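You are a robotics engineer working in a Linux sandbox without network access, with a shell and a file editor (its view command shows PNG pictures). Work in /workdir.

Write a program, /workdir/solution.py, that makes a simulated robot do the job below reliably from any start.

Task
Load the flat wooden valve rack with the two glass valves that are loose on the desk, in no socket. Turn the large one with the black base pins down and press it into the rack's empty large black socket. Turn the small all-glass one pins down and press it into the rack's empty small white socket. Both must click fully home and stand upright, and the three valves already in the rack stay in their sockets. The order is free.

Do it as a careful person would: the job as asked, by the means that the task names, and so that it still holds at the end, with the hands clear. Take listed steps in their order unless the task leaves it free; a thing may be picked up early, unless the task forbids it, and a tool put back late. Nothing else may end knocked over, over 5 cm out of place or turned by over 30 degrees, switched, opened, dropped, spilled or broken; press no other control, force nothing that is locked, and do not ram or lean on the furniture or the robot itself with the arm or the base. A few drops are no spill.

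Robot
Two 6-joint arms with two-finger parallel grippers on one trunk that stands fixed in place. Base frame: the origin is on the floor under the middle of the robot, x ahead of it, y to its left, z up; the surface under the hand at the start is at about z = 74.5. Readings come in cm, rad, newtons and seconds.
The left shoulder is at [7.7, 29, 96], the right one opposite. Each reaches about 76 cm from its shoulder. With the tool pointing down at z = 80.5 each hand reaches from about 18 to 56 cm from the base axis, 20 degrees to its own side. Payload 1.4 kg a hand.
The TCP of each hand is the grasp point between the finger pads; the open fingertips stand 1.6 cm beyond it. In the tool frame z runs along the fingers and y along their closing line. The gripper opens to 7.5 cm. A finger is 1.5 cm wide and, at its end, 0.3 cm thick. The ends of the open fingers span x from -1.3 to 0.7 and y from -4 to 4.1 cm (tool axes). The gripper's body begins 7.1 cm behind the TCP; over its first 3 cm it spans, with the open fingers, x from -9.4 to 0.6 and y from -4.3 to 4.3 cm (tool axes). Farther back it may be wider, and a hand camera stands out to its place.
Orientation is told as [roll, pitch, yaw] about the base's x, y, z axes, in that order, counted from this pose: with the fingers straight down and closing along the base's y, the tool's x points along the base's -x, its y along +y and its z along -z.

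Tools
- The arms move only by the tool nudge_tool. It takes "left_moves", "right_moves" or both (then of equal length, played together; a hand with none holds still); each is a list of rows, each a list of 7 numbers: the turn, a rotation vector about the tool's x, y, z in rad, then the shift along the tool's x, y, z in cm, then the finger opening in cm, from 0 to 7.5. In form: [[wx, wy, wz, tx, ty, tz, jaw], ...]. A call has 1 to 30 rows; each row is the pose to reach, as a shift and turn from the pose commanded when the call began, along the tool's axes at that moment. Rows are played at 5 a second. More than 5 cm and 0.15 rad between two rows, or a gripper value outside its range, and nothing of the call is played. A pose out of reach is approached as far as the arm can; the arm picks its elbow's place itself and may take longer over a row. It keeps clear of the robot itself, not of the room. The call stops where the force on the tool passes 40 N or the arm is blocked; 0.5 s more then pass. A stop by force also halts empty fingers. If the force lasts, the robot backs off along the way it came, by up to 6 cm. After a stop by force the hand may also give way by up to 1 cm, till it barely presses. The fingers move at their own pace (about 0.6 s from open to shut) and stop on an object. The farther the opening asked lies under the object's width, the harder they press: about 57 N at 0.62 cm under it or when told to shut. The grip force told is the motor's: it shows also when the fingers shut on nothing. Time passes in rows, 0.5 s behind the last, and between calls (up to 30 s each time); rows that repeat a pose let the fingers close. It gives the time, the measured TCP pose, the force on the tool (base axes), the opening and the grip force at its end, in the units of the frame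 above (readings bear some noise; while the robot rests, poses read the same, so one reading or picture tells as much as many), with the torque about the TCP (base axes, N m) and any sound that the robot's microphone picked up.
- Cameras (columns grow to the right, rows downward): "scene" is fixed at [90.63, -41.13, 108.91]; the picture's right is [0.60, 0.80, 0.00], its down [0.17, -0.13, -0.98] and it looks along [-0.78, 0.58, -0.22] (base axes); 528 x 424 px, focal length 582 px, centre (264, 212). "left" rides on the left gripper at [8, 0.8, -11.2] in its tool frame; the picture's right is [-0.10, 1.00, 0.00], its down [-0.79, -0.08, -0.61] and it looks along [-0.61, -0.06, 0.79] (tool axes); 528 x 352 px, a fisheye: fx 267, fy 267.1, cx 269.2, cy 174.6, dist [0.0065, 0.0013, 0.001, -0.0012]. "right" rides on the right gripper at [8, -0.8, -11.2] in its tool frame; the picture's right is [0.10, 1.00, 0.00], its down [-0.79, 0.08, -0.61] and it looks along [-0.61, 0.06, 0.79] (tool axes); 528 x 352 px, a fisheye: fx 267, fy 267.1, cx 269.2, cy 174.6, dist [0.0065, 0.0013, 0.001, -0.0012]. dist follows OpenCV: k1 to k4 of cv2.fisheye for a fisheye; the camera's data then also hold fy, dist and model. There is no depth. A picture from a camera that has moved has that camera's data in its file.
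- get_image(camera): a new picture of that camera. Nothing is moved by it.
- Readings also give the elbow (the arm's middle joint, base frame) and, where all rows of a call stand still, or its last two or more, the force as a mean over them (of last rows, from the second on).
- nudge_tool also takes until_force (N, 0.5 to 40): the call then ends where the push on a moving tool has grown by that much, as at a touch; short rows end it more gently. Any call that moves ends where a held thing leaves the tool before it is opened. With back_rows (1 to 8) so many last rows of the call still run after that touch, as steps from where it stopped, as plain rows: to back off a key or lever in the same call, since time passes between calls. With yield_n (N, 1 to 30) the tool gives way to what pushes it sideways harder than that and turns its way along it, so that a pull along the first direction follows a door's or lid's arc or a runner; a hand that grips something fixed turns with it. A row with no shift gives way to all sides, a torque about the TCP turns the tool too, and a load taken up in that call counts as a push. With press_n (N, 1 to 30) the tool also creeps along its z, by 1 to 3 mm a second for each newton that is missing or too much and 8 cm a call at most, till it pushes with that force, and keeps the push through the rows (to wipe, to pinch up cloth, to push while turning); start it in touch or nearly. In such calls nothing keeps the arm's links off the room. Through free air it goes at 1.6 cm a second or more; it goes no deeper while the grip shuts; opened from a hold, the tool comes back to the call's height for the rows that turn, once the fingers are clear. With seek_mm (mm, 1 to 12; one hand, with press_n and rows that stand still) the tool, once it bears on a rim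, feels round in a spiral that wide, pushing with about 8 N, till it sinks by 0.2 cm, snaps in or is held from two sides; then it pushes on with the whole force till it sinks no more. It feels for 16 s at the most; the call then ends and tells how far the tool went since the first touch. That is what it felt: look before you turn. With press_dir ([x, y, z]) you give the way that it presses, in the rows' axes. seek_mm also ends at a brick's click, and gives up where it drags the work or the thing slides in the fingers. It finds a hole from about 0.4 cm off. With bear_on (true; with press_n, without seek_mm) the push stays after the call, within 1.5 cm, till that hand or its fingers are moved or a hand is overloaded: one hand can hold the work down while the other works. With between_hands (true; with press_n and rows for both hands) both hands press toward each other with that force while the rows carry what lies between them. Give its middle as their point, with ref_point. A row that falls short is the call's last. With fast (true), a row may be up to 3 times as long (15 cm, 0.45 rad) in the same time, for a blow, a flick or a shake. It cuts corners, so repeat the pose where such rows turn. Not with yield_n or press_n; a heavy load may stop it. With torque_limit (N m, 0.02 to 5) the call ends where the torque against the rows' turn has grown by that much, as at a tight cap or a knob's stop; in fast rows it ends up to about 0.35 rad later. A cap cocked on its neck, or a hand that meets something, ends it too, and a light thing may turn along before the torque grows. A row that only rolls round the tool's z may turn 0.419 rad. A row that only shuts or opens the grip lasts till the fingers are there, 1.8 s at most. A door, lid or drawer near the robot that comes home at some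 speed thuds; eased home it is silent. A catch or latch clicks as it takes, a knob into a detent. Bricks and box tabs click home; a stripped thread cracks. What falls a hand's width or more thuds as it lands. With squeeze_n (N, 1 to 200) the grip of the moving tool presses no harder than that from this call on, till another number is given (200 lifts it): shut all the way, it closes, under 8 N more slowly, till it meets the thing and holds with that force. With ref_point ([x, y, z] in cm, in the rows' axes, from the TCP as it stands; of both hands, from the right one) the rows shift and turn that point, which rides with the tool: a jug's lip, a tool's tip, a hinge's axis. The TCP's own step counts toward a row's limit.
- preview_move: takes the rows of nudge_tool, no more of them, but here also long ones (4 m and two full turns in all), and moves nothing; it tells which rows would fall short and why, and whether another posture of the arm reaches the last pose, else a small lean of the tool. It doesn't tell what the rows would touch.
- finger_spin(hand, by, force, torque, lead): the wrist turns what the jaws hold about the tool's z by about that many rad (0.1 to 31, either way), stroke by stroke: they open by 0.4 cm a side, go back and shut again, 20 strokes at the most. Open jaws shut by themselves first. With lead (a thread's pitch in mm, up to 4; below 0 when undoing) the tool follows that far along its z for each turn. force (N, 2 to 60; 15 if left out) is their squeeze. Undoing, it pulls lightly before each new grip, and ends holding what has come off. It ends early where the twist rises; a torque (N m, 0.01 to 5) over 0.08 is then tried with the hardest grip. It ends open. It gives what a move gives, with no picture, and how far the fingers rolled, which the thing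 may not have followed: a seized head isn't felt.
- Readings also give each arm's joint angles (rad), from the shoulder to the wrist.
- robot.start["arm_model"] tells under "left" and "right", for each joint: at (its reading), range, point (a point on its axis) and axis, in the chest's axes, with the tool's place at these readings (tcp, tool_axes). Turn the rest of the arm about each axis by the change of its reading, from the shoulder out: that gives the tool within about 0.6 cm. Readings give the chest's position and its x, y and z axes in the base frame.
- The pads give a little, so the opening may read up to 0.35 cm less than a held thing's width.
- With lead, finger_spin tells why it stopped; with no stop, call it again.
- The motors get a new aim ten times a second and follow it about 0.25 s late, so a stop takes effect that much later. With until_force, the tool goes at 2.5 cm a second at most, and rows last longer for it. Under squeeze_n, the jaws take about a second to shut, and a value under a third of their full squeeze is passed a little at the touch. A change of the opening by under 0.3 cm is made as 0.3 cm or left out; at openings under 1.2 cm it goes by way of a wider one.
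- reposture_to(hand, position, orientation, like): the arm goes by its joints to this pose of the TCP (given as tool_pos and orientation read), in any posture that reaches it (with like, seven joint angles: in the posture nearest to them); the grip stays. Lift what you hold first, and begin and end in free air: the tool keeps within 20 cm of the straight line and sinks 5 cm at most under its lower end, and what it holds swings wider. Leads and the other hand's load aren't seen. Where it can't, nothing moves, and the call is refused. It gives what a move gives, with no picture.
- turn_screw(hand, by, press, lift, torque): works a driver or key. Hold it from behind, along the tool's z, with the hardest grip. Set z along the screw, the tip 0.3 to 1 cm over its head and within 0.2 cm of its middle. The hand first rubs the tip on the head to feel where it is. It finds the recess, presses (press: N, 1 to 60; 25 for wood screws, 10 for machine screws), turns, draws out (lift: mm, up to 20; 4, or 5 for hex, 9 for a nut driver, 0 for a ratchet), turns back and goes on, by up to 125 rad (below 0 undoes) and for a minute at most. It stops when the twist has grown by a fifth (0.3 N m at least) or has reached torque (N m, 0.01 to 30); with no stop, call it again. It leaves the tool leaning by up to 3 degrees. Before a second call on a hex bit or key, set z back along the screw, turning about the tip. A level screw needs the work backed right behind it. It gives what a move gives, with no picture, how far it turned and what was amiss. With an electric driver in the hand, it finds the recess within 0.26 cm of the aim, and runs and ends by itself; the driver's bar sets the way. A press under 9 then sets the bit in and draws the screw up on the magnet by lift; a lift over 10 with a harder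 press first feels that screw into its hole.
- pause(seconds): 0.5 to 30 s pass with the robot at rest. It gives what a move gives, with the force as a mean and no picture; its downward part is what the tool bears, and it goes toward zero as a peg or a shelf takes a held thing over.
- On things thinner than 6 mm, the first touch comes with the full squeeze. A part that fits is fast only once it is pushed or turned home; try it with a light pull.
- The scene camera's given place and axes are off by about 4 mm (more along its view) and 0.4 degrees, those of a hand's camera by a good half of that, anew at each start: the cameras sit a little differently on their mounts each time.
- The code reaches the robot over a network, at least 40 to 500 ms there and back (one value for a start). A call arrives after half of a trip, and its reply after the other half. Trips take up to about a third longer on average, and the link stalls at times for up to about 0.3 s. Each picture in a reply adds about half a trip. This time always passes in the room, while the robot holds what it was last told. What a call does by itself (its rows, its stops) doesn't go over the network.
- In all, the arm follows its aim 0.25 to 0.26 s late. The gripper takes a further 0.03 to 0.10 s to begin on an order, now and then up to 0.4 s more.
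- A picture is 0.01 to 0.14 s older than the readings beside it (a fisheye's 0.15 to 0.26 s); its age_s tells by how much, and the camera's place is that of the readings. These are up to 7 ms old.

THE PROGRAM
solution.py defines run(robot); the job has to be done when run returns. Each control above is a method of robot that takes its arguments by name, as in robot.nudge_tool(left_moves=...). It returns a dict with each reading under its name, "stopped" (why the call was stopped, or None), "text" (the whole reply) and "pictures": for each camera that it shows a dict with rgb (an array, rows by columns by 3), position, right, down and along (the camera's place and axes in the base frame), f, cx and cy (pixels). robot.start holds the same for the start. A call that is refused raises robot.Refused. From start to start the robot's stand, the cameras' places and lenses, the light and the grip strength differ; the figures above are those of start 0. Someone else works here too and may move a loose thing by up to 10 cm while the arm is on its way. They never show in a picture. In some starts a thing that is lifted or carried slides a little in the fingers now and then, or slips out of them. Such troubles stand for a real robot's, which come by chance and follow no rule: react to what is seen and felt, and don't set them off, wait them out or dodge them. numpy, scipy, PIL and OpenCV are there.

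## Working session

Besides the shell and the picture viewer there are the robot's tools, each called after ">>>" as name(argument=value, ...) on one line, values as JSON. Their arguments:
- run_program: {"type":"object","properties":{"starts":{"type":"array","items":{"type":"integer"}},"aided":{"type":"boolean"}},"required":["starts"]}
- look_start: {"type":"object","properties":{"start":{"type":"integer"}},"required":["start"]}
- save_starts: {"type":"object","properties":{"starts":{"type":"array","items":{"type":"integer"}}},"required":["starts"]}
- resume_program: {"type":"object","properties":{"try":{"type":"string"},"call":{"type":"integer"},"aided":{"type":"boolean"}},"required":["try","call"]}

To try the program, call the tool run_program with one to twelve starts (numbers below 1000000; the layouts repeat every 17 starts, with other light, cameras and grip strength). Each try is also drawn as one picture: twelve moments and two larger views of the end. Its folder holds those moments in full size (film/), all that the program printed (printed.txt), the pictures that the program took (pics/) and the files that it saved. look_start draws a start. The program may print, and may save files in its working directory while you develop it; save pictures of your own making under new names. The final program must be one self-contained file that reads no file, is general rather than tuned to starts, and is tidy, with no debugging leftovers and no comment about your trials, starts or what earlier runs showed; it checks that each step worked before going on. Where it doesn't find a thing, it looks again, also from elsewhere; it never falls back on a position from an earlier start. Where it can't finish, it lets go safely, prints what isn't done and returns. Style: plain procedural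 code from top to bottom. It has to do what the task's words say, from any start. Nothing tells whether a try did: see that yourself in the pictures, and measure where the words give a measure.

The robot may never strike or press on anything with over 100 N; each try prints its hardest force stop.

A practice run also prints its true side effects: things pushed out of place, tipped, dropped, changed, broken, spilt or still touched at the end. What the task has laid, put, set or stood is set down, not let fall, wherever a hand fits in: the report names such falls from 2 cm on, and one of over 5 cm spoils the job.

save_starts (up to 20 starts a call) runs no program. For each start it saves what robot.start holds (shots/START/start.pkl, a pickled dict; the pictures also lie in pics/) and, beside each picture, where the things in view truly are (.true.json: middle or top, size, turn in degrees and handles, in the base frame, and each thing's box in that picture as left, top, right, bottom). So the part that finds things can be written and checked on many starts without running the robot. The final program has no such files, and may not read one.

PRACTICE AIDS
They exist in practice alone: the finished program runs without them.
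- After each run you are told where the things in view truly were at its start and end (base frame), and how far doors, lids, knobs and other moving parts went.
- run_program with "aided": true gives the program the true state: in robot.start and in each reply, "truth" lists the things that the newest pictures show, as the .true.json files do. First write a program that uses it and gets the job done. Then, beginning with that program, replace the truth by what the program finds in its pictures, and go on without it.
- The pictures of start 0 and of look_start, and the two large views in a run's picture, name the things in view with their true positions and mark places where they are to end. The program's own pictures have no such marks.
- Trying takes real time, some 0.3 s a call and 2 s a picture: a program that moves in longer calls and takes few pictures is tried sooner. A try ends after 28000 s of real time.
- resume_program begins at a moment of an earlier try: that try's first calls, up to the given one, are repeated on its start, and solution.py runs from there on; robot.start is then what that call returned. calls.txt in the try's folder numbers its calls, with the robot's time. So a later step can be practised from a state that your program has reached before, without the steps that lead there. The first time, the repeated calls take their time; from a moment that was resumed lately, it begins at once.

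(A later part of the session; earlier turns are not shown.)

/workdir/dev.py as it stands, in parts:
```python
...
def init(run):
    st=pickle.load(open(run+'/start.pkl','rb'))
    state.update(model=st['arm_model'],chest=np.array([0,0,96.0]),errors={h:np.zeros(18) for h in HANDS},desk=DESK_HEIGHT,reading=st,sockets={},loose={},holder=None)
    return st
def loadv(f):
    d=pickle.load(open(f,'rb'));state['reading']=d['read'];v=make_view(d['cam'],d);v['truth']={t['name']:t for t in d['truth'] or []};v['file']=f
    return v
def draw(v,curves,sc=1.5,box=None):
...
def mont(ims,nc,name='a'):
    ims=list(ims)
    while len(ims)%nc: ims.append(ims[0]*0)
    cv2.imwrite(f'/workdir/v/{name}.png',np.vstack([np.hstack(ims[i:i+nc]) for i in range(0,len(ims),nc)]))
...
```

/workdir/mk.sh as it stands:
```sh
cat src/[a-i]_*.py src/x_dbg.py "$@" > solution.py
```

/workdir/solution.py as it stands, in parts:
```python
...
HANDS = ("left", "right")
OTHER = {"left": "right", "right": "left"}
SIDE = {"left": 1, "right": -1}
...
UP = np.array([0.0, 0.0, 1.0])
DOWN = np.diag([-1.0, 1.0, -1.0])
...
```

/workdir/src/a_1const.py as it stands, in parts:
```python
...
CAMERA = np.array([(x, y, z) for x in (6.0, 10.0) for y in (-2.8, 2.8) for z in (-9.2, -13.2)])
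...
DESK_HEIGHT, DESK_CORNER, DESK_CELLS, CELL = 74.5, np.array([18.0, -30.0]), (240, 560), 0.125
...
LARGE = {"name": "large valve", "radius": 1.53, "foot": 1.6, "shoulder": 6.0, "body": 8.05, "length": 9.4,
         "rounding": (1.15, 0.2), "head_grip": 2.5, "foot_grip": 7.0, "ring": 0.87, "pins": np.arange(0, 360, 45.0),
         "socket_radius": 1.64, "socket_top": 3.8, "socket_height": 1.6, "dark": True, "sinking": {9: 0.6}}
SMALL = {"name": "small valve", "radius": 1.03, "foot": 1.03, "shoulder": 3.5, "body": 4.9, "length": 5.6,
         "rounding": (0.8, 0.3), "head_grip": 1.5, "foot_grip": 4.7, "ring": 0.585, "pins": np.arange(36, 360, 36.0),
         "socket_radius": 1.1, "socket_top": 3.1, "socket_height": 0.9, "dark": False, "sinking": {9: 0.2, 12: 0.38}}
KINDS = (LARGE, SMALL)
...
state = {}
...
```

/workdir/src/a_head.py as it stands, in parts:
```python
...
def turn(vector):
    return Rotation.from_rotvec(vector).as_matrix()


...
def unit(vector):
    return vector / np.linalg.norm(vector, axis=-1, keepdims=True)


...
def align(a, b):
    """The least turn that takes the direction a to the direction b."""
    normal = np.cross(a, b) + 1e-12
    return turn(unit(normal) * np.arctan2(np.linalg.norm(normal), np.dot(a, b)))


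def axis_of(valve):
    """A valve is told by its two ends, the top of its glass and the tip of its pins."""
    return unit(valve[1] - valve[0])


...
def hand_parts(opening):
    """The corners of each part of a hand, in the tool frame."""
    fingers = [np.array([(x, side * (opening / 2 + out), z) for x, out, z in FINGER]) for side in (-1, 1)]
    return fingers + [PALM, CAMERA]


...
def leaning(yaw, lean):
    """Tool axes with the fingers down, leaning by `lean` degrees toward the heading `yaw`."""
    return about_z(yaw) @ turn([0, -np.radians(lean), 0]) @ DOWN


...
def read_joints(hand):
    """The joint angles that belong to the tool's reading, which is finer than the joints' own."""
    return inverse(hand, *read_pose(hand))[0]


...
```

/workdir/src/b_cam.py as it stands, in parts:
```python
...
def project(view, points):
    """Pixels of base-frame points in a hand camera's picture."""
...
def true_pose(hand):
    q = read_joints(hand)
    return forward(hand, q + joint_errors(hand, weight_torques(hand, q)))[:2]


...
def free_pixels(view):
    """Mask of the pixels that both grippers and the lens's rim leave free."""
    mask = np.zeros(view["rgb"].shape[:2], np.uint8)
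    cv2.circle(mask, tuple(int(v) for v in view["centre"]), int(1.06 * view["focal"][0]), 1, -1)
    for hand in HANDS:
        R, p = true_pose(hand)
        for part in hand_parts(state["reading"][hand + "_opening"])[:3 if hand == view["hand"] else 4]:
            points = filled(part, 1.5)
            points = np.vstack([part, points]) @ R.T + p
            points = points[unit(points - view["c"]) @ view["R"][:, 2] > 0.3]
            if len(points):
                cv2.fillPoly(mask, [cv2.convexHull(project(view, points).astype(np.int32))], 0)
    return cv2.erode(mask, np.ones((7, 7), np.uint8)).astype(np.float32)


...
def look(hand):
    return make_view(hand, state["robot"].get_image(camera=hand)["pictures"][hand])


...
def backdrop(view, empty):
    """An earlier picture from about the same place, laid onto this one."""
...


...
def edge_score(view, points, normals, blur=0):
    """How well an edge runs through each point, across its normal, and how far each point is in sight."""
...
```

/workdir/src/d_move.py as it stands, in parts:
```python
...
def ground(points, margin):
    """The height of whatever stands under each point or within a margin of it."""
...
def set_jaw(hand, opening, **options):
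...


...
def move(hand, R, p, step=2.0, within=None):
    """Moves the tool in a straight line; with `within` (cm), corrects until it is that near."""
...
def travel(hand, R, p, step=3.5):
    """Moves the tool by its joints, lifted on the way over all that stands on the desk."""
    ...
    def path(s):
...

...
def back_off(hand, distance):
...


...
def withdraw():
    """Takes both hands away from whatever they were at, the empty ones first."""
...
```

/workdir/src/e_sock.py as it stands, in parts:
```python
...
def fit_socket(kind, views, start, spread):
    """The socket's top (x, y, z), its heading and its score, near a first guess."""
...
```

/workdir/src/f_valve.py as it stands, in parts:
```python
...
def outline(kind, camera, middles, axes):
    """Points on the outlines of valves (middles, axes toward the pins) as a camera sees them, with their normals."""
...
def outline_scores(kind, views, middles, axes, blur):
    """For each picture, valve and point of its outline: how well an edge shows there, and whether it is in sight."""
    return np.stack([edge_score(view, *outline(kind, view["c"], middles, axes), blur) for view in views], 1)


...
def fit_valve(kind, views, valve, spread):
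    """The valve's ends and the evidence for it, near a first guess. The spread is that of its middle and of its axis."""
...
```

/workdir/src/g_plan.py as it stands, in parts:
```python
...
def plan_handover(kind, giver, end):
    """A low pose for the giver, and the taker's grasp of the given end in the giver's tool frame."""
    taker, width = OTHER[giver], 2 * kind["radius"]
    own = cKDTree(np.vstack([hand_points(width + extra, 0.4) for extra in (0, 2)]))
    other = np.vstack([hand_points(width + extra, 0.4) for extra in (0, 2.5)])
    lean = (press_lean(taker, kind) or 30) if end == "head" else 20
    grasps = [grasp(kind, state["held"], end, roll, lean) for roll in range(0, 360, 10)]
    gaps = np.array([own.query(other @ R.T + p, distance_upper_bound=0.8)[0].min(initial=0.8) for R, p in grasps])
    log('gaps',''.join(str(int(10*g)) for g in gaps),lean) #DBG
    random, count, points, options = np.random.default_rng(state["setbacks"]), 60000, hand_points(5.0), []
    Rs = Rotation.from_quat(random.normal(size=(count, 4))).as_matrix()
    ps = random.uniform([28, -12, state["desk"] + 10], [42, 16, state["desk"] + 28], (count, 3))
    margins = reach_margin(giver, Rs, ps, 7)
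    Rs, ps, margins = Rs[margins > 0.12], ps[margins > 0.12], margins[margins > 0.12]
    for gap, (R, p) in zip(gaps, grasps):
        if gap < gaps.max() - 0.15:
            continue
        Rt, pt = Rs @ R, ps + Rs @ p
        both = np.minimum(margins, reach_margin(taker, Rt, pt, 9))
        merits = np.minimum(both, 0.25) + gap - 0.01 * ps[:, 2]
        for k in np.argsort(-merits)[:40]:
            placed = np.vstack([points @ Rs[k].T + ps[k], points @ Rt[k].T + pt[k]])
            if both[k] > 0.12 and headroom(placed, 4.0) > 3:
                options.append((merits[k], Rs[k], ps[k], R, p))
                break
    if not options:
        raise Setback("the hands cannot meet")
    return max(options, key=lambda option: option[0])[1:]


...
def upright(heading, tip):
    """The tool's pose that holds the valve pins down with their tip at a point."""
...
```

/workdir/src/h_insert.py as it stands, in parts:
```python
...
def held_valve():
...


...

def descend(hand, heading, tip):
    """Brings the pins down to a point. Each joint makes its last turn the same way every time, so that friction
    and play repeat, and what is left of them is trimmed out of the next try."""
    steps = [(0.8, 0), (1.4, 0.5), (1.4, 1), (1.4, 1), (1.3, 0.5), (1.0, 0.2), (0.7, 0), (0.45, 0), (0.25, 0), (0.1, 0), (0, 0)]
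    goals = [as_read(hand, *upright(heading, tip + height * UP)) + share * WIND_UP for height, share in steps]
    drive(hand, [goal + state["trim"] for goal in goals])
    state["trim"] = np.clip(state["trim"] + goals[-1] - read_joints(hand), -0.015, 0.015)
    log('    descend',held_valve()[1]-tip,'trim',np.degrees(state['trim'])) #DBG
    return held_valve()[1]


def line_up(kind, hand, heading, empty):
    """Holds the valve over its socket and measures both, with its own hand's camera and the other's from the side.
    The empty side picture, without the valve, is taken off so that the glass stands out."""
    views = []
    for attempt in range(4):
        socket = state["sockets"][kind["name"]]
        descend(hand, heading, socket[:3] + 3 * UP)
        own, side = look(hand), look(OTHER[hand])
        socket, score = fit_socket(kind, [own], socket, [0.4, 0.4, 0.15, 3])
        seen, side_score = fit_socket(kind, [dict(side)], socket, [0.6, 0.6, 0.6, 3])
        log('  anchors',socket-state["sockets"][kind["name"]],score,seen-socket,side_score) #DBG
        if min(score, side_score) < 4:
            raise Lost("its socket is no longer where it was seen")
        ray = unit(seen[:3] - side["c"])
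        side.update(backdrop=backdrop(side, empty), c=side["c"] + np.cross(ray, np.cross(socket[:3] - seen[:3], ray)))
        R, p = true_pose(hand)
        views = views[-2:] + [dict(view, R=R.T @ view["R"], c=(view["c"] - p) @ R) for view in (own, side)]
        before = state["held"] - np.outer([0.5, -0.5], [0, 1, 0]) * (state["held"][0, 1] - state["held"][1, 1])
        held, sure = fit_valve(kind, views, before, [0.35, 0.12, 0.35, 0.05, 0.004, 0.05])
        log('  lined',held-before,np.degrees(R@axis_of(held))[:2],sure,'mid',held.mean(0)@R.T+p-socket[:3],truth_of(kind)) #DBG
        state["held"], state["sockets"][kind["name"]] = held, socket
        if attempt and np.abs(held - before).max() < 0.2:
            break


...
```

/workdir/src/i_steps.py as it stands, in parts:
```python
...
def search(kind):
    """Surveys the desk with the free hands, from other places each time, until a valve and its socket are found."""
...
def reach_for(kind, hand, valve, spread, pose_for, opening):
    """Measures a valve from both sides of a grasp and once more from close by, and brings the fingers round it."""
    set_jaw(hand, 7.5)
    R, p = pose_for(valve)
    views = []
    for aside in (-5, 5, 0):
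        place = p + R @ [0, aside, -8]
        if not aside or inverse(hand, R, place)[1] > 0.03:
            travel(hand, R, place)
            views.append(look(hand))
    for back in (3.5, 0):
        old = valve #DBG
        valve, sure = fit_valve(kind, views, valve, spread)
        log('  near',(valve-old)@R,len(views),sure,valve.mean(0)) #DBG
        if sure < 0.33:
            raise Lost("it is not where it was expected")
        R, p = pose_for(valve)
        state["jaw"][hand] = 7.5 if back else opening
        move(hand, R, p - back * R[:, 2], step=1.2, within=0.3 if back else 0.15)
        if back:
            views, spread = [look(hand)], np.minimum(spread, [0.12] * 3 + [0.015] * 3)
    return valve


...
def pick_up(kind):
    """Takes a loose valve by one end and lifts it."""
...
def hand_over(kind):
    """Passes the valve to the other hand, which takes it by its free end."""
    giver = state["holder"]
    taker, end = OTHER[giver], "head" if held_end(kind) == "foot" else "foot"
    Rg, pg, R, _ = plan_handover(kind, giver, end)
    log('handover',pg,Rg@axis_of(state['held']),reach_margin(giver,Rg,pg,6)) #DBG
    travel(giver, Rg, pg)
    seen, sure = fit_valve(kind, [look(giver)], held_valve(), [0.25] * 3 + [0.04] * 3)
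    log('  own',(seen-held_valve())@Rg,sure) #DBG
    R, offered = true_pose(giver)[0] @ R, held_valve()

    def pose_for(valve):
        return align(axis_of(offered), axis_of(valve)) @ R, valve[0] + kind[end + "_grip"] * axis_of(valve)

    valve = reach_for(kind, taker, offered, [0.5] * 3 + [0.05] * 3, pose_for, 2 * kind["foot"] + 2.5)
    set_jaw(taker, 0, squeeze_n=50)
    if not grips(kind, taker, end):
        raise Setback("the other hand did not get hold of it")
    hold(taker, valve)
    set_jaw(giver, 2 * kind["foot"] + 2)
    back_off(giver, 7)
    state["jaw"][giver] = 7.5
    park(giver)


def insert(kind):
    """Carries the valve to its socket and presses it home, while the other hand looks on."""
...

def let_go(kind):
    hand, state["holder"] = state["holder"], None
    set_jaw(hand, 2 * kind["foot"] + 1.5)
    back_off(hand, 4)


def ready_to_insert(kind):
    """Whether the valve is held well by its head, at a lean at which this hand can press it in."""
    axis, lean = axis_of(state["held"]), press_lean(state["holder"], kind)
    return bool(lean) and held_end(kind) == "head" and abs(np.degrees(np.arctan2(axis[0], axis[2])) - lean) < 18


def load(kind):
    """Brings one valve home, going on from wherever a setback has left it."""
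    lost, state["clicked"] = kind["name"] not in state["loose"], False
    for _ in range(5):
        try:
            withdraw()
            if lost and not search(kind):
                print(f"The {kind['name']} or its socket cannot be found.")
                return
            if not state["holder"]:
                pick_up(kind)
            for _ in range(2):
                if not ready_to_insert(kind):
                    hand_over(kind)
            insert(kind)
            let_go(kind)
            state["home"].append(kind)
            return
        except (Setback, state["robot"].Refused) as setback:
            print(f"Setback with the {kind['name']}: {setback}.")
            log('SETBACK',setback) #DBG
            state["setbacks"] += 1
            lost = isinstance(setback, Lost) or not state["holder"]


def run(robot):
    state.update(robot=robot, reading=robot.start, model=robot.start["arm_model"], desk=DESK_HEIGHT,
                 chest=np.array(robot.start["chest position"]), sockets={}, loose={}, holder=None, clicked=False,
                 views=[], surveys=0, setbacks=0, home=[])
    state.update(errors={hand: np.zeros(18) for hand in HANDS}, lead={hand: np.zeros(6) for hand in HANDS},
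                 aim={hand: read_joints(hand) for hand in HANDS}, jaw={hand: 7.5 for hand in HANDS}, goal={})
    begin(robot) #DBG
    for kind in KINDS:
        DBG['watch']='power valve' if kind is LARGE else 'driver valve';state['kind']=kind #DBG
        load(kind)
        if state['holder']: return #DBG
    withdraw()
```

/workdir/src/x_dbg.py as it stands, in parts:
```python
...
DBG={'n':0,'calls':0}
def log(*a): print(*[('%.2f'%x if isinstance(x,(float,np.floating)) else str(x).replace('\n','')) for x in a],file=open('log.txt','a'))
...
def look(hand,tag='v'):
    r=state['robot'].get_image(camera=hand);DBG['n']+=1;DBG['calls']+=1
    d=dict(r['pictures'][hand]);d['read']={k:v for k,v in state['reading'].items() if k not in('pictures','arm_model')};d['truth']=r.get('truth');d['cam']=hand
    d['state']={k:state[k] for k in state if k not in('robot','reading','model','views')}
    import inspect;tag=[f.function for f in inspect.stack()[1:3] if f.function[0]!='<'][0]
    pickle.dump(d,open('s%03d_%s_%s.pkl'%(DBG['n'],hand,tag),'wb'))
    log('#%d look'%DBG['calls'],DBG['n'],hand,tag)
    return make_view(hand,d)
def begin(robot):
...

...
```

View /workdir/v/a.png

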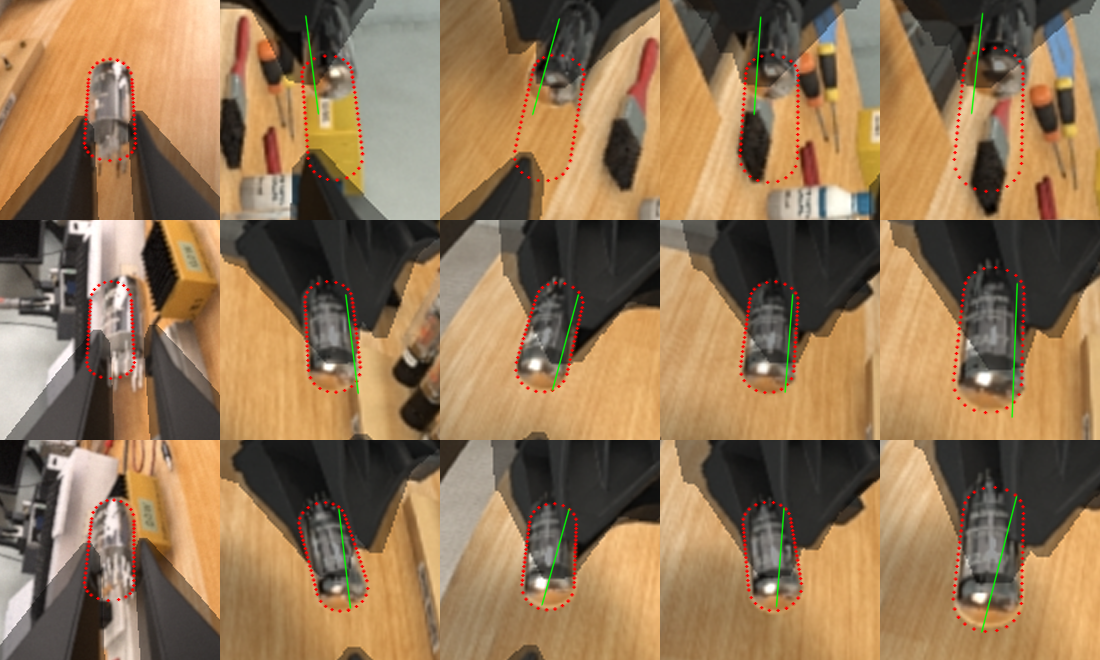

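```bash
cd /workdir; cp -r src src_old4; python - <<'E'
def sub(f,a,b):
    s=open('src/'+f).read(); assert s.count(a)==1,(f,a,s.count(a)); open('src/'+f,'w').write(s.replace(a,b))
sub('b_cam.py','''    """Mask of the pixels that both grippers and the lens's rim leave free."""''','''    """Mask of the pixels that the lens's rim, the camera's own gripper and the other, if empty, leave free."""''')
sub('b_cam.py','''    for hand in HANDS:
        R, p = true_pose(hand)''','''    for hand in {view["hand"]} | set(HANDS) - {state["holder"]}:
        R, p = true_pose(hand)''')
sub('f_valve.py','''    return np.stack([edge_score(view, *outline(kind, view["c"], middles, axes), blur) for view in views], 1)''','''    return np.stack([np.multiply(edge_score(view, *outline(kind, view["c"], middles, axes), blur), view.get("sight", 1))
                     for view in views], 1)''')
sub('h_insert.py','''def descend(''','''def look_across(kind, hand):
    """A hand's picture, with the points of the valve's outline that the other hand's nearer finger leaves in sight."""
    view = look(hand)
    return add_sight(kind, view)


def add_sight(kind, view):
    hand = view["hand"]
    if state["holder"] == OTHER[hand]:
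        (R, p), valve = true_pose(OTHER[hand]), held_valve()
        fingers = [part @ R.T + p for part in hand_parts(2 * kind["radius"])[:2]]
        nearer = min(fingers, key=lambda part: np.linalg.norm(part.mean(0) - view["c"]))
        hull = cv2.convexHull(project(view, nearer).astype(np.float32))
        pixels = project(view, outline(kind, view["c"], valve.mean(0)[None], axis_of(valve)[None])[0][0])
        view["sight"] = np.array([cv2.pointPolygonTest(hull, tuple(pixel), True) < -2 for pixel in pixels])
    return view


def descend(''')
E
cat > p22.py <<'E'
from dev import *
ims=[]
for d in sorted(glob.glob('runs/029*')):
  run=d[5:]+'/'
  for f in sorted(glob.glob(d+'/s*hand_over*')):
    n=int(os.path.basename(f)[1:4]);state.clear();run=d[5:]
    def LL(n):
        f=glob.glob(d+'/s%03d*'%n)[0];x=pickle.load(open(f,'rb'))
        if 'model' not in state: init(d)
        state.update(x['state']);return loadv(f)
    g=LL(n);k=state['kind'];valve=held_valve();vs=[]
    for i in range(1,5):
        if not glob.glob(d+'/s%03d*reach_for*'%(n+i)): break
        vs.append(add_sight(k,LL(n+i)))
    seen,sure=fit_valve(k,vs[:-1],valve,[0.5]*3+[.05]*3);R=vs[-1]['tool'][0]
    s2,sure2=fit_valve(k,vs[-1:],seen,[0.12]*3+[.015]*3)
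    print(run,n,len(vs),*(seen-valve)@R,'%.2f'%sure,(s2-seen).mean(0)@R,'%.2f'%sure2,'down %.2f'%unit(valve.mean(0)-vs[-1]['c'])[2],np.degrees(g['q']).round(),np.degrees(vs[-1]['q']).round())
    v=vs[-2];P=outline(k,v['c'],seen.mean(0)[None],axis_of(seen)[None])[0][0][v['sight']]
    ims+=[draw(v,[p[None] for p in P],2 if k['dark'] else 2.75,(seen.mean(0),55 if k['dark'] else 40))]
mont(ims,5)
E
python p22.py
```

```text
029_start10 19 4 [-1.04  0.56  0.58] [-1.17  0.73  0.63] 0.57 [-0.04 -0.33  0.18] 0.58 down -0.50 [ 40.  44. 118. -63.  45. 105.] [-18.  18. 149.  -6.  17.  75.]
029_start10 33 4 [-0.97  0.27 -0.23] [-0.94  0.18 -0.25] 0.61 [ 0.01 -0.12  0.31] 0.54 down -0.62 [ 39.  44. 112. -41.  49.  96.] [-15.  41. 124.  39.  17.  68.]
029_start11 19 4 [-0.62  0.5   0.83] [-0.71  0.41  0.87] 0.60 [-0.29 -0.04  0.28] 0.62 down -0.61 [ 41.  45. 117. -62.  49.  96.] [-16.  12. 145.   6.  24.  74.]
029_start11 33 4 [-0.47 -0.85  0.24] [-0.51 -0.84  0.27] 0.60 [0.17 0.01 0.14] 0.53 down -0.61 [ 38.  24. 135. -43.  66.  97.] [ -1.  35. 123.  37.  16.  65.]
029_start12 19 4 [-0.3   0.37  0.9 ] [-0.77  1.2   1.13] 0.55 [-0.04 -0.12  0.07] 0.55 down -0.61 [ 40.  44. 117. -61.  50.  97.] [-16.  14. 144.  10.  22.  72.]
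029_start12 33 4 [-0.95  0.6   0.62] [-1.05  0.7   0.68] 0.61 [0.05 0.06 0.19] 0.62 down -0.69 [ 41.  45. 108. -36.  49.  95.] [-17.  35. 128.  44.  22.  76.]
029_start13 19 4 [-0.25  0.45  0.29] [-0.38  0.55  0.35] 0.55 [-0.12 -0.08  0.3 ] 0.61 down -0.55 [ 37.  45. 117. -60.  47.  99.] [-15.  15. 151.  -9.  18.  80.]
029_start13 33 4 [-0.16  0.35  0.17] [-0.3   0.37  0.26] 0.61 [ 0.04 -0.04  0.25] 0.61 down -0.69 [ 37.  44. 112. -38.  51.  90.] [-10.  32. 134.  11.  19.  83.]
029_start3 19 4 [-0.47  0.87  0.47] [-1.28  0.57  0.86] 0.61 [ 0.   -0.07  0.08] 0.62 down -0.61 [ 40.  47. 106. -33.  48.  98.] [-18.  29. 145.   3.  19.  82.]
029_start3 33 4 [ 0.14 -1.08  0.81] [ 0.08 -1.12  0.84] 0.59 [-0.05  0.   -0.01] 0.62 down -0.63 [ 43.  39. 132. -73.  62.  84.] [ -8.  23. 139.  21.  18.  74.]
029_start9 19 4 [-0.41  0.3   0.26] [-1.29  0.06  0.66] 0.60 [-0.06  0.01  0.12] 0.62 down -0.59 [ 40.  46. 108. -36.  45.  95.] [-20.  30. 145.   3.  15.  86.]
029_start9 33 4 [0.67 0.56 0.77] [0.53 0.83 0.81] 0.52 [ 0.21  0.14 -0.23] 0.62 down -0.32 [ -7.  27. 161. -33.  18. 112.] [ 36.  38. 135. -66.  40.  96.]
029_start9 38 4 [-0.12 -0.75  0.77] [ 0.06 -0.86  0.69] 0.60 [0.   0.12 0.11] 0.60 down -0.64 [ 35.  20. 139. -53.  59. 100.] [  2.  19. 129.  25.  13.  83.]
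029_start9 43 4 [-0.11  0.17  0.81] [-0.64 -0.95  1.09] 0.59 [0.   0.01 0.14] 0.59 down -0.76 [ 41.  32. 141. -71.  61. 110.] [ -2.  26. 121.  55.  24.  59.]
```

View /workdir/v/a.png

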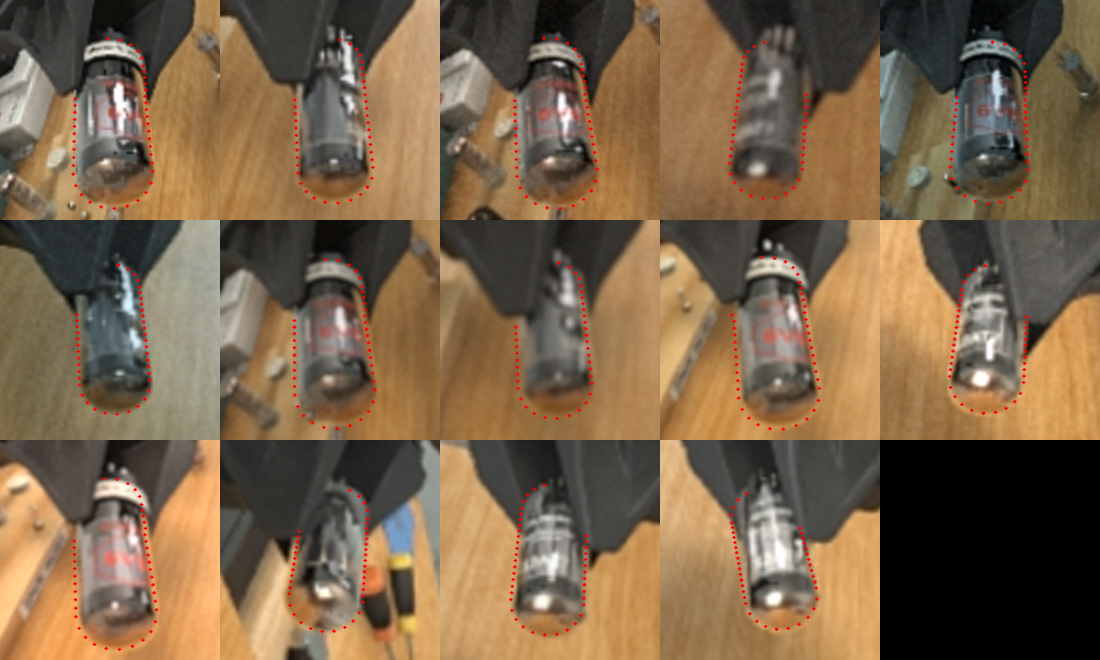

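```bash
cd /workdir; cat > p23.py <<'E'
from dev import *
def LD(d,n):
    f=glob.glob(d+'/s%03d*'%n)[0];x=pickle.load(open(f,'rb'))
    if 'model' not in state: init(d)
    state.update(x['state']);return loadv(f)
def cases(pats):
  for d in sorted(sum([glob.glob('runs/%s*'%p) for p in pats],[])):
    N=sorted(int(os.path.basename(f)[1:4]) for f in glob.glob(d+'/s*line_up*'))[::2]
    for n in N:
        if n-2 not in N: continue
        m=max(int(os.path.basename(f)[1:4]) for f in glob.glob(d+'/s*_insert.pkl') if int(os.path.basename(f)[1:4])<n)
        state.clear();e=LD(d,m);own=LD(d,n);side=LD(d,n+1);k=state['kind']
        h=state['holder'];state['holder']=None;old=free_pixels(side);state['holder']=h
        s,sc=fit_socket(k,[own],state['sockets'][k['name']],[.4,.4,.15,3]);s2,sc2=fit_socket(k,[dict(side)],s,[.6,.6,.6,3]);ray=unit(s2[:3]-side['c'])
        side.update(backdrop=backdrop(side,e),c=side['c']+np.cross(ray,np.cross(s[:3]-s2[:3],ray)))
        t=own['truth'].get('power valve' if k is LARGE or k['dark'] else 'driver valve');T=own['truth']['right octal rack socket' if k['dark'] else 'right noval rack socket']
        yield d,n,k,own,side,old,s,np.array(t['centre'])-T['centre']-[0,0,k['socket_height']/2],t['tilt']
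if __name__=='__main__':
  res={}
  for d,n,k,own,side,old,s,tc,tt in cases(sys.argv[1:]):
    R,p=true_pose(own['hand']);out=[]
    for name,sv in(('mask',dict(side,free=old)),('sight',add_sight(k,dict(side)))):
        views=[dict(v,R=R.T@v['R'],c=(v['c']-p)@R) for v in(own,sv)]
        held,sure=fit_valve(k,views,state['held']*[1,0,1],[0.35, 0.12, 0.35, 0.05, 0.004, 0.05]);V=held@R.T+p
        e=np.r_[V.mean(0)-s[:3]-tc,np.degrees(np.arccos(-axis_of(V)[2]))-tt];res.setdefault((k['name'],name),[]).append(e)
        out+=[e[:3],np.degrees(axis_of(V))[:2].round(1)]
    print(d[5:],n,k['name'][0],*out,tt)
  for key,v in res.items(): print(key,np.mean(v,0),np.std(v,0))
E
python p23.py 028_start[4-8] 029
```

```text
028_start4 23 l [-0.02 -0.05  0.01] [0.6 0.4] [-0.01 -0.05  0.04] [-0.3  0.7] 3
028_start4 25 l [-0.01 -0.02  0.01] [ 0.4 -0.3] [ 0.02 -0.05 -0.01] [-0.3  0.1] 3
028_start4 27 l [-0.06 -0.04 -0.  ] [-0.3  0.3] [-0.03 -0.05 -0.03] [-0.7  0.3] 4
028_start4 29 l [ 0.02 -0.04  0.07] [-1.7  0.8] [ 0.06 -0.01  0.04] [-2.   1.1] 4
028_start4 31 l [-0.06 -0.06  0.09] [-0.7 -0.1] [-0.02 -0.08  0.08] [-1.5  0.2] 3
028_start4 43 s [ 0.05  0.03 -0.13] [ 0.4 -0.2] [ 0.06  0.02 -0.15] [-0.1  0.1] 1
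028_start5 23 l [-0.04 -0.02 -0.01] [ 0.9 -0.4] [-0.03 -0.03 -0.03] [ 0.3 -0.2] 4
028_start5 35 s [ 0.01  0.01 -0.08] [-2.7 -1.8] [-0.01 -0.01 -0.05] [-1.7 -1.2] 2
028_start6 23 l [ 0.08 -0.04  0.02] [ 0.4 -0.2] [ 0.09 -0.05  0.03] [ 0. -0.] 1
028_start6 35 s [-0.05 -0.02 -0.1 ] [-0.6 -0.2] [-0.02  0.   -0.15] [-2.8 -1.3] 2
028_start7 23 l [-0.05 -0.04  0.12] [0.1 0.1] [ 0.02 -0.08  0.06] [-1.7  0.7] 1
028_start7 51 s [-0.07 -0.01 -0.13] [ 0.8 -0.5] [-0.06 -0.01 -0.13] [ 0.5 -0.3] 3
028_start8 23 l [ 0.03  0.02 -0.01] [-0.3 -0.1] [ 0.04  0.   -0.01] [-0.5 -0. ] 1
028_start8 35 s [ 0.02 -0.01 -0.19] [-2.9 -1.5] [ 0.05 -0.01 -0.08] [-2.8 -1.5] 1
029_start10 27 l [ 0.03 -0.03 -0.02] [-0.2 -0.1] [ 0.03 -0.03 -0.04] [-0.3 -0.1] 1
029_start10 41 s [-0.03  0.03 -0.13] [-0.9  0.4] [-0.02  0.03 -0.14] [-1.1  0.5] 2
029_start11 27 l [0.   0.04 0.04] [-1.9  0.7] [0.01 0.05 0.05] [-2.   0.8] 4
029_start11 41 s [-0.05  0.02 -0.26] [-4.8 -2.6] [-0.02  0.05 -0.1 ] [-6.9 -3.9] 8
029_start12 27 l [ 0.04 -0.12  0.  ] [-0.6 -0.1] [ 0.06 -0.13 -0.01] [-1.1  0.1] 3
029_start12 41 s [-0.11 -0.03 -0.06] [ 1.5 -1. ] [-0.09 -0.04 -0.08] [ 0.8 -0.5] 1
029_start13 27 l [-0.09 -0.03  0.06] [ 1.2 -0.7] [-0.05 -0.05  0.05] [ 0.1 -0.3] 2
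029_start13 41 s [-0.    0.13 -0.06] [-2.1  1.1] [-0.    0.13 -0.06] [-2.5  1.2] 2
029_start13 43 s [-0.1   0.1   0.01] [ 0.8 -0.6] [-0.07  0.08 -0.  ] [-0.4  0.1] 1
029_start3 27 l [-0.07 -0.03  0.11] [ 3.  -1.5] [ 0.12 -0.12  0.03] [-1.7  1.1] 4
029_start3 41 s [-0.07 -0.06 -0.12] [0.3 0.2] [-0.08 -0.07 -0.12] [1.3 0.8] 3
029_start9 27 l [-0.14  0.06 -0.01] [ 3.6 -1.8] [ 0.01 -0.08  0.11] [ 0. -0.] 0
029_start9 51 s [-0.12 -0.08 -0.06] [-1.8 -0.9] [-0.1  -0.07 -0.07] [-2.5 -1.3] 7
('large valve', 'mask') [-0.02 -0.03  0.03 -1.36] [0.06 0.04 0.05 1.73]
('large valve', 'sight') [ 0.02 -0.05  0.02 -1.58] [0.05 0.04 0.04 1.13]
('small valve', 'mask') [-0.04  0.01 -0.11 -0.88] [0.05 0.06 0.07 1.91]
('small valve', 'sight') [-0.03  0.01 -0.09 -0.52] [0.05 0.06 0.04 1.6 ]
```

```bash
cd /workdir; python - <<'E'
def sub(f,a,b):
    s=open('src/'+f).read(); assert s.count(a)==1,(f,a,s.count(a)); open('src/'+f,'w').write(s.replace(a,b))
sub('h_insert.py','own, side = look(hand), look(OTHER[hand])','own, side = look(hand), look_at(kind, OTHER[hand])')
s=open('src/h_insert.py').read()
a=s.index('def look_across');b=s.index('def descend')
s=s[:a]+'''def look_at(kind, hand):
    """A hand's picture. If the other hand holds the valve, it tells what the nearer finger hides of its outline."""
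    view = look(hand)
    if state["holder"] == OTHER[hand]:
        (R, p), valve = true_pose(OTHER[hand]), held_valve()
        fingers = [part @ R.T + p for part in hand_parts(2 * kind["radius"])[:2]]
        nearer = min(fingers, key=lambda part: np.linalg.norm(part.mean(0) - view["c"]))
        hull = cv2.convexHull(project(view, nearer).astype(np.float32))
        pixels = project(view, outline(kind, view["c"], valve.mean(0)[None], axis_of(valve)[None])[0][0])
        view["sight"] = np.array([cv2.pointPolygonTest(hull, tuple(pixel), True) < -2 for pixel in pixels])
    return view


'''+s[b:]
open('src/h_insert.py','w').write(s)
sub('a_1const.py','"head_grip": 1.5, "foot_grip": 4.7','"head_grip": 1.4, "foot_grip": 4.75')
sub('g_plan.py','''        merits = np.minimum(both, 0.25) + gap - 0.01 * ps[:, 2]''','''        downward = -Rt[:, 2] @ unit([0, 0, 8] - CAMERA.mean(0))
        merits = np.minimum(both, 0.25) + gap + 0.5 * np.minimum(downward, 0.6) - 0.01 * ps[:, 2]''')
s=open('src/i_steps.py').read()
s=s.replace('views.append(look(hand))\n    for back','views.append(look_at(kind, hand))\n    for back').replace('views, spread = [look(hand)]','views, spread = [look_at(kind, hand)]')
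s=s.replace('''    seen, sure = fit_valve(kind, [look(giver)], held_valve(), [0.25] * 3 + [0.04] * 3)
    log('  own',(seen-held_valve())@Rg,sure) #DBG
''','').replace('[0.5] * 3 + [0.05] * 3, pose_for','[0.6] * 3 + [0.05] * 3, pose_for')
a=s.index('def let_go');b=s.index('def ready_to_insert')
s=s[:a]+'''def let_go(kind):
    hand, state["holder"] = state["holder"], None
    set_jaw(hand, 2 * kind["foot"] + 1.5)
    back_off(hand, 4)


def set_down(kind):
    """Stands or lays the held valve on a free spot of the desk, whichever keeps the hand more upright."""
    hand, axis = state["holder"], axis_of(state["held"])
    lying = abs(axis[2]) < 0.6
    R = DOWN @ align(axis, unit(axis * ([1, 1, 0] if lying else UP)))
    spots = np.array([(x, SIDE[hand] * y, state["desk"]) for x in (35, 30) for y in (8, 16, 24, 0)])
    middle = spots[ground(spots, 6).argmin()] + UP * (kind["foot"] if lying else kind["length"] / 2)
    p = middle - R @ state["held"].mean(0)
    travel(hand, R, p + 3 * UP)
    move(hand, R, p, step=0.5, within=0.15)
    state["loose"][kind["name"]] = held_valve()
    let_go(kind)


'''+s[b:]
a=s.index('def load(')
s=s[:a]+'''def load(kind):
    """Brings one valve home, going on from wherever a setback has left it."""
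    lost, state["clicked"] = kind["name"] not in state["loose"], False
    for _ in range(6):
        try:
            withdraw()
            if lost and not search(kind):
                print(f"The {kind['name']} or its socket cannot be found.")
                return
            if not state["holder"]:
                pick_up(kind)
            for _ in range(2):
                if not ready_to_insert(kind):
                    hand_over(kind)
            insert(kind)
            state["home"].append(kind)
            return
        except (Setback, state["robot"].Refused) as setback:
            print(f"Setback with the {kind['name']}: {setback}.")
            log('SETBACK',setback) #DBG
            state["setbacks"] += 1
            lost = isinstance(setback, Lost) or not state["holder"]


def clear_hands(kind):
    """Lets go of the valve, in its socket or else on the desk, and takes the hands away."""
    for _ in range(3):
        try:
            if state["holder"] and kind in state["home"]:
                let_go(kind)
            withdraw()
            if not state["holder"]:
                return
            set_down(kind)
        except (Setback, state["robot"].Refused) as setback:
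            print(f"Setback in letting go of the {kind['name']}: {setback}.")


def report():
    """Takes a last look at the rack and tells what is done and what is not."""
    for kind in KINDS:
        if kind not in state["home"]:
            print(f"Not done: the {kind['name']} is not in its socket.")
            continue
        socket = state["sockets"][kind["name"]][:3]
        seated = socket + np.outer([kind["body"], kind["body"] - kind["length"]], UP)
        fits = [fit_valve(kind, [view], seated, [0.3, 0.3, 0.1, 0.02, 0.02, 0.01]) for view in state["last views"]]
        log('  seated',*[((v-seated).mean(0),round(s,2)) for v,s in fits]) #DBG
        standing = max((sure for _, sure in fits), default=0) > 0.35
        print(f"The {kind['name']} clicked home" + (" and stands upright." if standing else ", but is not seen there."))


def run(robot):
    state.update(robot=robot, reading=robot.start, model=robot.start["arm_model"], desk=DESK_HEIGHT,
                 chest=np.array(robot.start["chest position"]), sockets={}, loose={}, holder=None, clicked=False,
                 views=[], surveys=0, setbacks=0, home=[])
    state.update(errors={hand: np.zeros(18) for hand in HANDS}, lead={hand: np.zeros(6) for hand in HANDS},
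                 aim={hand: read_joints(hand) for hand in HANDS}, jaw={hand: 7.5 for hand in HANDS}, goal={})
    begin(robot) #DBG
    for kind in KINDS:
        DBG['watch']='power valve' if kind is LARGE else 'driver valve';state['kind']=kind #DBG
        if not state["holder"]:
            load(kind)
            clear_hands(kind)
    state["last views"] = []
    if state["home"]:
        middle = np.mean(list(state["sockets"].values()), 0)
        for hand in HANDS:
            travel(hand, leaning(-15 * SIDE[hand], 15), np.array([middle[0] - 13, middle[1] + 14 * SIDE[hand], 95]))
            state["last views"].append(look(hand))
    report()


'''
open('src/i_steps.py','w').write(s)
s=open('src/x_dbg.py').read()
s=s.replace("if f.function[0]!='<'][0]","if f.function[0]!='<' and f.function!='look_at'][0]").replace("inspect.stack()[1:3]","inspect.stack()[1:4]").replace("'model','views')","'model','views','last views')")
open('src/x_dbg.py','w').write(s)
E
cat > y_drop.py <<'E'
_ho=hand_over
def hand_over(kind):
    if not DBG.get('dropped'+kind['name']):
        DBG['dropped'+kind['name']]=1
        h=state['holder'];rng=np.random.default_rng(int(abs(state['robot'].start['left_tool_pos'][0])*1000)+kind['dark'])
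        R,p=true_pose(h);ax=R[:,1]
        R2=turn(ax*np.radians(-25))@R
        move(h,R2,p+[-3,0,-2.5])
        set_jaw(h,5)
    return _ho(kind)
def hand_over(kind,_h=hand_over):
    first=not DBG.get('dropped'+kind['name'])
    if first:
        DBG['dropped'+kind['name']]=1
        h=state['holder'];R,p=true_pose(h)
        move(h,turn(R[:,1]*np.radians(-25))@R,p+[-2,0,-2.5])
        set_jaw(h,5);set_jaw(h,0)
    return _ho(kind)
E
sh mk.sh y_drop.py; python -c "import solution"
```

```text
(no output)
```

>>> run_program(starts=[14,15,16], aided=true)

```text
start 14: the program ran to its end; ended at 1359 s after 551 calls; force stops 1, the hardest at 42 N; side effects: load plug is still touched; picture: runs/030_start14/film.png
truly, at the start (base frame, cm): right octal rack socket middle [53.0, 10.0, 77.5], turned -90.0 degrees; right noval rack socket middle [53.5, -1.0, 77.1], turned -90.0 degrees; power valve middle [38.0, 7.0, 79.2], turned -90.0 degrees; driver valve middle [38.0, -7.0, 77.3], turned -90.0 degrees; spare rectifier valve middle [53.0, 16.0, 81.5], turned -90.0 degrees; spare power valve middle [53.0, 22.0, 81.7], turned -90.0 degrees; spare preamp valve middle [53.5, 4.5, 79.8], turned -90.0 degrees; valve rack middle [51.5, 10.0, 75.6], turned -90.0 degrees; glass beaker middle [58.0, 30.5, 80.0], turned -90.0 degrees; valve type knob middle [66.1, 12.0, 82.9], turned to -0.0 degrees (shut -50.0, open 100.0); valve tester switch middle [66.4, 20.0, 82.3], turned to -12.0 degrees (shut -12.0, open 12.0); dummy load middle [55.8, -29.0, 78.1], turned -90.0 degrees; test button middle [66.7, 0.5, 82.2], slid to -0.0 (shut 0.0, open 0.2); speaker plug middle [47.8, -37.0, 75.2], turned -177.0 degrees; lid middle [62.5, 41.0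, 85.3], turned -80.0 degrees; amplifier plug middle [65.5, -17.8, 79.3], turned -90.0 degrees
truly, at the end (base frame, cm): right octal rack socket middle [53.0, 10.0, 77.5], turned -90.0 degrees; right noval rack socket middle [53.5, -1.0, 77.1], turned -90.0 degrees; speaker plug middle [48.5, -36.9, 75.2], turned 178.0 degrees; speaker lead middle [52.5, -51.5, 74.8]; dummy load middle [55.8, -29.1, 78.1], turned -90.0 degrees; amplifier cord middle [61.1, -52.8, 76.8]; note pad middle [73.8, -47.8, 85.7], turned -121.0 degrees; amplifier plug middle [65.5, -17.8, 79.3], turned -90.0 degrees; spare power valve middle [53.0, 22.0, 81.7], turned -90.0 degrees; insulated screwdriver middle [67.8, -68.5, 75.5], turned 103.0 degrees; paint brush middle [52.0, 49.0, 75.3], turned -82.0 degrees; glass beaker middle [58.0, 30.5, 80.0], turned -90.0 degrees; bench outlet switch middle [65.9, -10.0, 78.4], turned to -12.0 degrees (shut -12.0, open 12.0); spare rectifier valve middle [53.0, 16.0, 81.5], turned -90.0 degrees; lid middle [62.5, 41.0, 85.3], turned -80.0 degrees; white archive box middle [84.7, -47.7, 79.9], turned -120.0 degrees
truly, parts that move: valve type knob turns from -50 (shut) to 100 (open) degrees: -0 at the start, -0 to -0 on the way, -0 at the end; valve tester switch turns from -12 (shut) to 12 (open) degrees: -12 at the start, -12 to -12 on the way, -12 at the end; test button slides from 0 (shut) to 2 (open) mm: -0 at the start, -0 to -0 on the way, -0 at the end; bench outlet switch turns from -12 (shut) to 12 (open) degrees: -12 at the start, -12 to -12 on the way, -12 at the end
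Setback with the large valve: it slipped out of the fingers.
Setback with the large valve: the fingers did not close on it.
Setback with the large valve: the fingers did not close on it.
Setback with the large valve: the fingers did not close on it.
Setback with the large valve: the fingers did not close on it.
Setback with the large valve: the fingers did not close on it.
Setback with the small valve: it slipped out of the fingers.
Setback with the small valve: it is not where it was expected.
Setback with the small valve: the right arm was stopped on its way.
Setback with the small valve: the fingers did not close on it.
Setback with the small valve: it is not where it was expected.
Setback with the small valve: the fingers did not close on it.
Not done: the large valve is not in its socket.
Not done: the small valve is not in its socket.

start 15: the program ran to its end; ended at 1333 s after 624 calls; force stops 0; side effects: none; picture: runs/030_start15/film.png
truly, at the start (base frame, cm): right octal rack socket middle [53.0, 10.0, 77.5], turned -90.0 degrees; right noval rack socket middle [53.5, -1.0, 77.1], turned -90.0 degrees; driver valve middle [38.0, -7.0, 77.3], turned -90.0 degrees; power valve middle [38.0, 7.0, 79.2], turned -90.0 degrees; glass fuse middle [48.7, 6.0, 77.9], turned -90.0 degrees; spare preamp valve middle [53.5, 4.5, 79.8], turned -90.0 degrees; paint brush middle [52.0, 49.0, 75.3], turned -82.0 degrees; valve rack middle [51.5, 10.0, 75.6], turned -90.0 degrees; dummy load middle [55.7, -29.0, 78.1], turned -90.0 degrees; spare rectifier valve middle [53.0, 16.0, 81.5], turned -90.0 degrees; amplifier plug middle [65.5, -17.8, 79.3], turned -90.0 degrees; lid middle [62.5, 41.0, 85.3], turned -80.0 degrees; bench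 outlet switch middle [65.9, -10.0, 78.4], turned to -12.0 degrees (shut -12.0, open 12.0); spare power valve middle [53.0, 22.0, 81.7], turned -90.0 degrees; test button middle [66.7, 0.5, 82.2], slid to -0.0 (shut 0.0, open 0.2); speaker plug middle [47.8, -37.0, 75.2], turned -177.0 degrees
truly, at the end (base frame, cm): right octal rack socket middle [53.1, 10.0, 77.5], turned -90.0 degrees; right noval rack socket middle [53.7, -1.0, 77.1], turned -90.0 degrees; spare power valve middle [53.0, 22.0, 81.7], turned -90.0 degrees; spare rectifier valve middle [53.1, 16.0, 81.5], turned -90.0 degrees; power valve middle [53.1, 10.0, 81.7], turned -50.0 degrees; driver valve middle [34.3, 6.8, 77.3], turned -23.0 degrees; valve rack middle [51.6, 10.0, 75.6], turned -90.0 degrees; spare preamp valve middle [53.7, 4.5, 79.8], turned -90.0 degrees; glass beaker middle [58.0, 30.5, 80.0], turned -90.0 degrees; valve tester switch middle [66.4, 20.0, 82.3], turned to -12.0 degrees (shut -12.0, open 12.0); valve type knob middle [66.1, 12.0, 82.9], turned to -0.0 degrees (shut -50.0, open 100.0); dummy load middle [55.7, -29.0, 78.1], turned -90.0 degrees; amplifier plug middle [65.5, -17.8, 79.3], turned -90.0 degrees; bench outlet switch middle [65.9, -10.0, 78.4], turned to -12.0 degrees (shut -12.0, open 12.0); lid middle [62.5, 41.0, 85.3], turned -80.0 degrees; test button middle [66.7, 0.5, 82.2], slid to -0.0 (shut 0.0, open 0.2)
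truly, parts that move: bench outlet switch turns from -12 (shut) to 12 (open) degrees: -12 at the start, -12 to -12 on the way, -12 at the end; test button slides from 0 (shut) to 2 (open) mm: -0 at the start, -0 to -0 on the way, -0 at the end; valve type knob turns from -50 (shut) to 100 (open) degrees: -0 at the start, -0 to -0 on the way, -0 at the end; valve tester switch turns from -12 (shut) to 12 (open) degrees: -12 at the start, -12 to -12 on the way, -12 at the end
Setback with the large valve: it slipped out of the fingers.
Setback with the small valve: it slipped out of the fingers.
Setback with the small valve: the other hand did not get hold of it.
Setback with the small valve: the other hand did not get hold of it.
Setback with the small valve: it did not click into its socket.
Setback with the small valve: it did not click into its socket.
Setback with the small valve: it did not click into its socket.
The large valve clicked home and stands upright.
Not done: the small valve is not in its socket.

start 16: the program ran to its end; ended at 1091 s after 467 calls; force stops 0; side effects: none; picture: runs/030_start16/film.png
truly, at the start (base frame, cm): right octal rack socket middle [53.0, 10.0, 77.5], turned -90.0 degrees; right noval rack socket middle [53.5, -1.0, 77.1], turned -90.0 degrees; power valve middle [38.0, 7.0, 79.2], turned -90.0 degrees; driver valve middle [38.0, -7.0, 77.3], turned -90.0 degrees; spare rectifier valve middle [53.0, 16.0, 81.5], turned -90.0 degrees; spare power valve middle [53.0, 22.0, 81.7], turned -90.0 degrees; blackened fuse middle [48.7, 1.5, 77.9], turned -90.0 degrees; valve rack middle [51.5, 10.0, 75.6], turned -90.0 degrees; spare preamp valve middle [53.5, 4.5, 79.8], turned -90.0 degrees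; dummy load middle [55.7, -29.0, 78.1], turned -90.0 degrees; glass beaker middle [58.0, 30.5, 80.0], turned -90.0 degrees; speaker plug middle [47.8, -37.0, 75.2], turned -177.0 degrees; valve type knob middle [66.1, 12.0, 82.9], turned to -0.0 degrees (shut -50.0, open 100.0); amplifier plug middle [65.5, -17.8, 79.3], turned -90.0 degrees; bench outlet switch middle [65.9, -10.0, 78.4], turned to -12.0 degrees (shut -12.0, open 12.0); test button middle [66.7, 0.5, 82.2], slid to -0.0 (shut 0.0, open 0.2)
truly, at the end (base frame, cm): right octal rack socket middle [53.0, 10.0, 77.5], turned -90.0 degrees; right noval rack socket middle [53.5, -1.0, 77.1], turned -90.0 degrees; spare power valve middle [53.0, 22.0, 81.7], turned -90.0 degrees; spare rectifier valve middle [53.0, 16.0, 81.5], turned -90.0 degrees; driver valve middle [53.5, -1.0, 79.7], turned -63.0 degrees; power valve middle [32.5, 5.9, 76.1], turned -70.0 degrees; valve rack middle [51.5, 10.0, 75.6], turned -90.0 degrees; spare preamp valve middle [53.5, 4.5, 79.8], turned -90.0 degrees; glass beaker middle [58.0, 30.5, 80.0], turned -90.0 degrees; valve tester switch middle [66.4, 20.0, 82.3], turned to -12.0 degrees (shut -12.0, open 12.0); valve type knob middle [66.1, 12.0, 82.9], turned to -0.0 degrees (shut -50.0, open 100.0); dummy load middle [55.7, -29.0, 78.1], turned -90.0 degrees; amplifier plug middle [65.5, -17.8, 79.3], turned -90.0 degrees; bench outlet switch middle [65.9, -10.0, 78.4], turned to -12.0 degrees (shut -12.0, open 12.0); test button middle [66.7, 0.5, 82.2], slid to -0.0 (shut 0.0, open 0.2); lid middle [62.5, 41.0, 85.3], turned -80.0 degrees
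truly, parts that move: valve type knob turns from -50 (shut) to 100 (open) degrees: -0 at the start, -0 to -0 on the way, -0 at the end; bench outlet switch turns from -12 (shut) to 12 (open) degrees: -12 at the start, -12 to -12 on the way, -12 at the end; test button slides from 0 (shut) to 2 (open) mm: -0 at the start, -0 to -0 on the way, -0 at the end; valve tester switch turns from -12 (shut) to 12 (open) degrees: -12 at the start, -12 to -12 on the way, -12 at the end
Setback with the large valve: it slipped out of the fingers.
Setback with the large valve: the fingers did not close on it.
Setback with the large valve: the fingers did not close on it.
Setback with the large valve: the fingers did not close on it.
Setback with the large valve: the fingers did not close on it.
Setback with the large valve: the fingers did not close on it.
Setback with the small valve: it slipped out of the fingers.
Not done: the large valve is not in its socket.
The small valve clicked home and stands upright.
```

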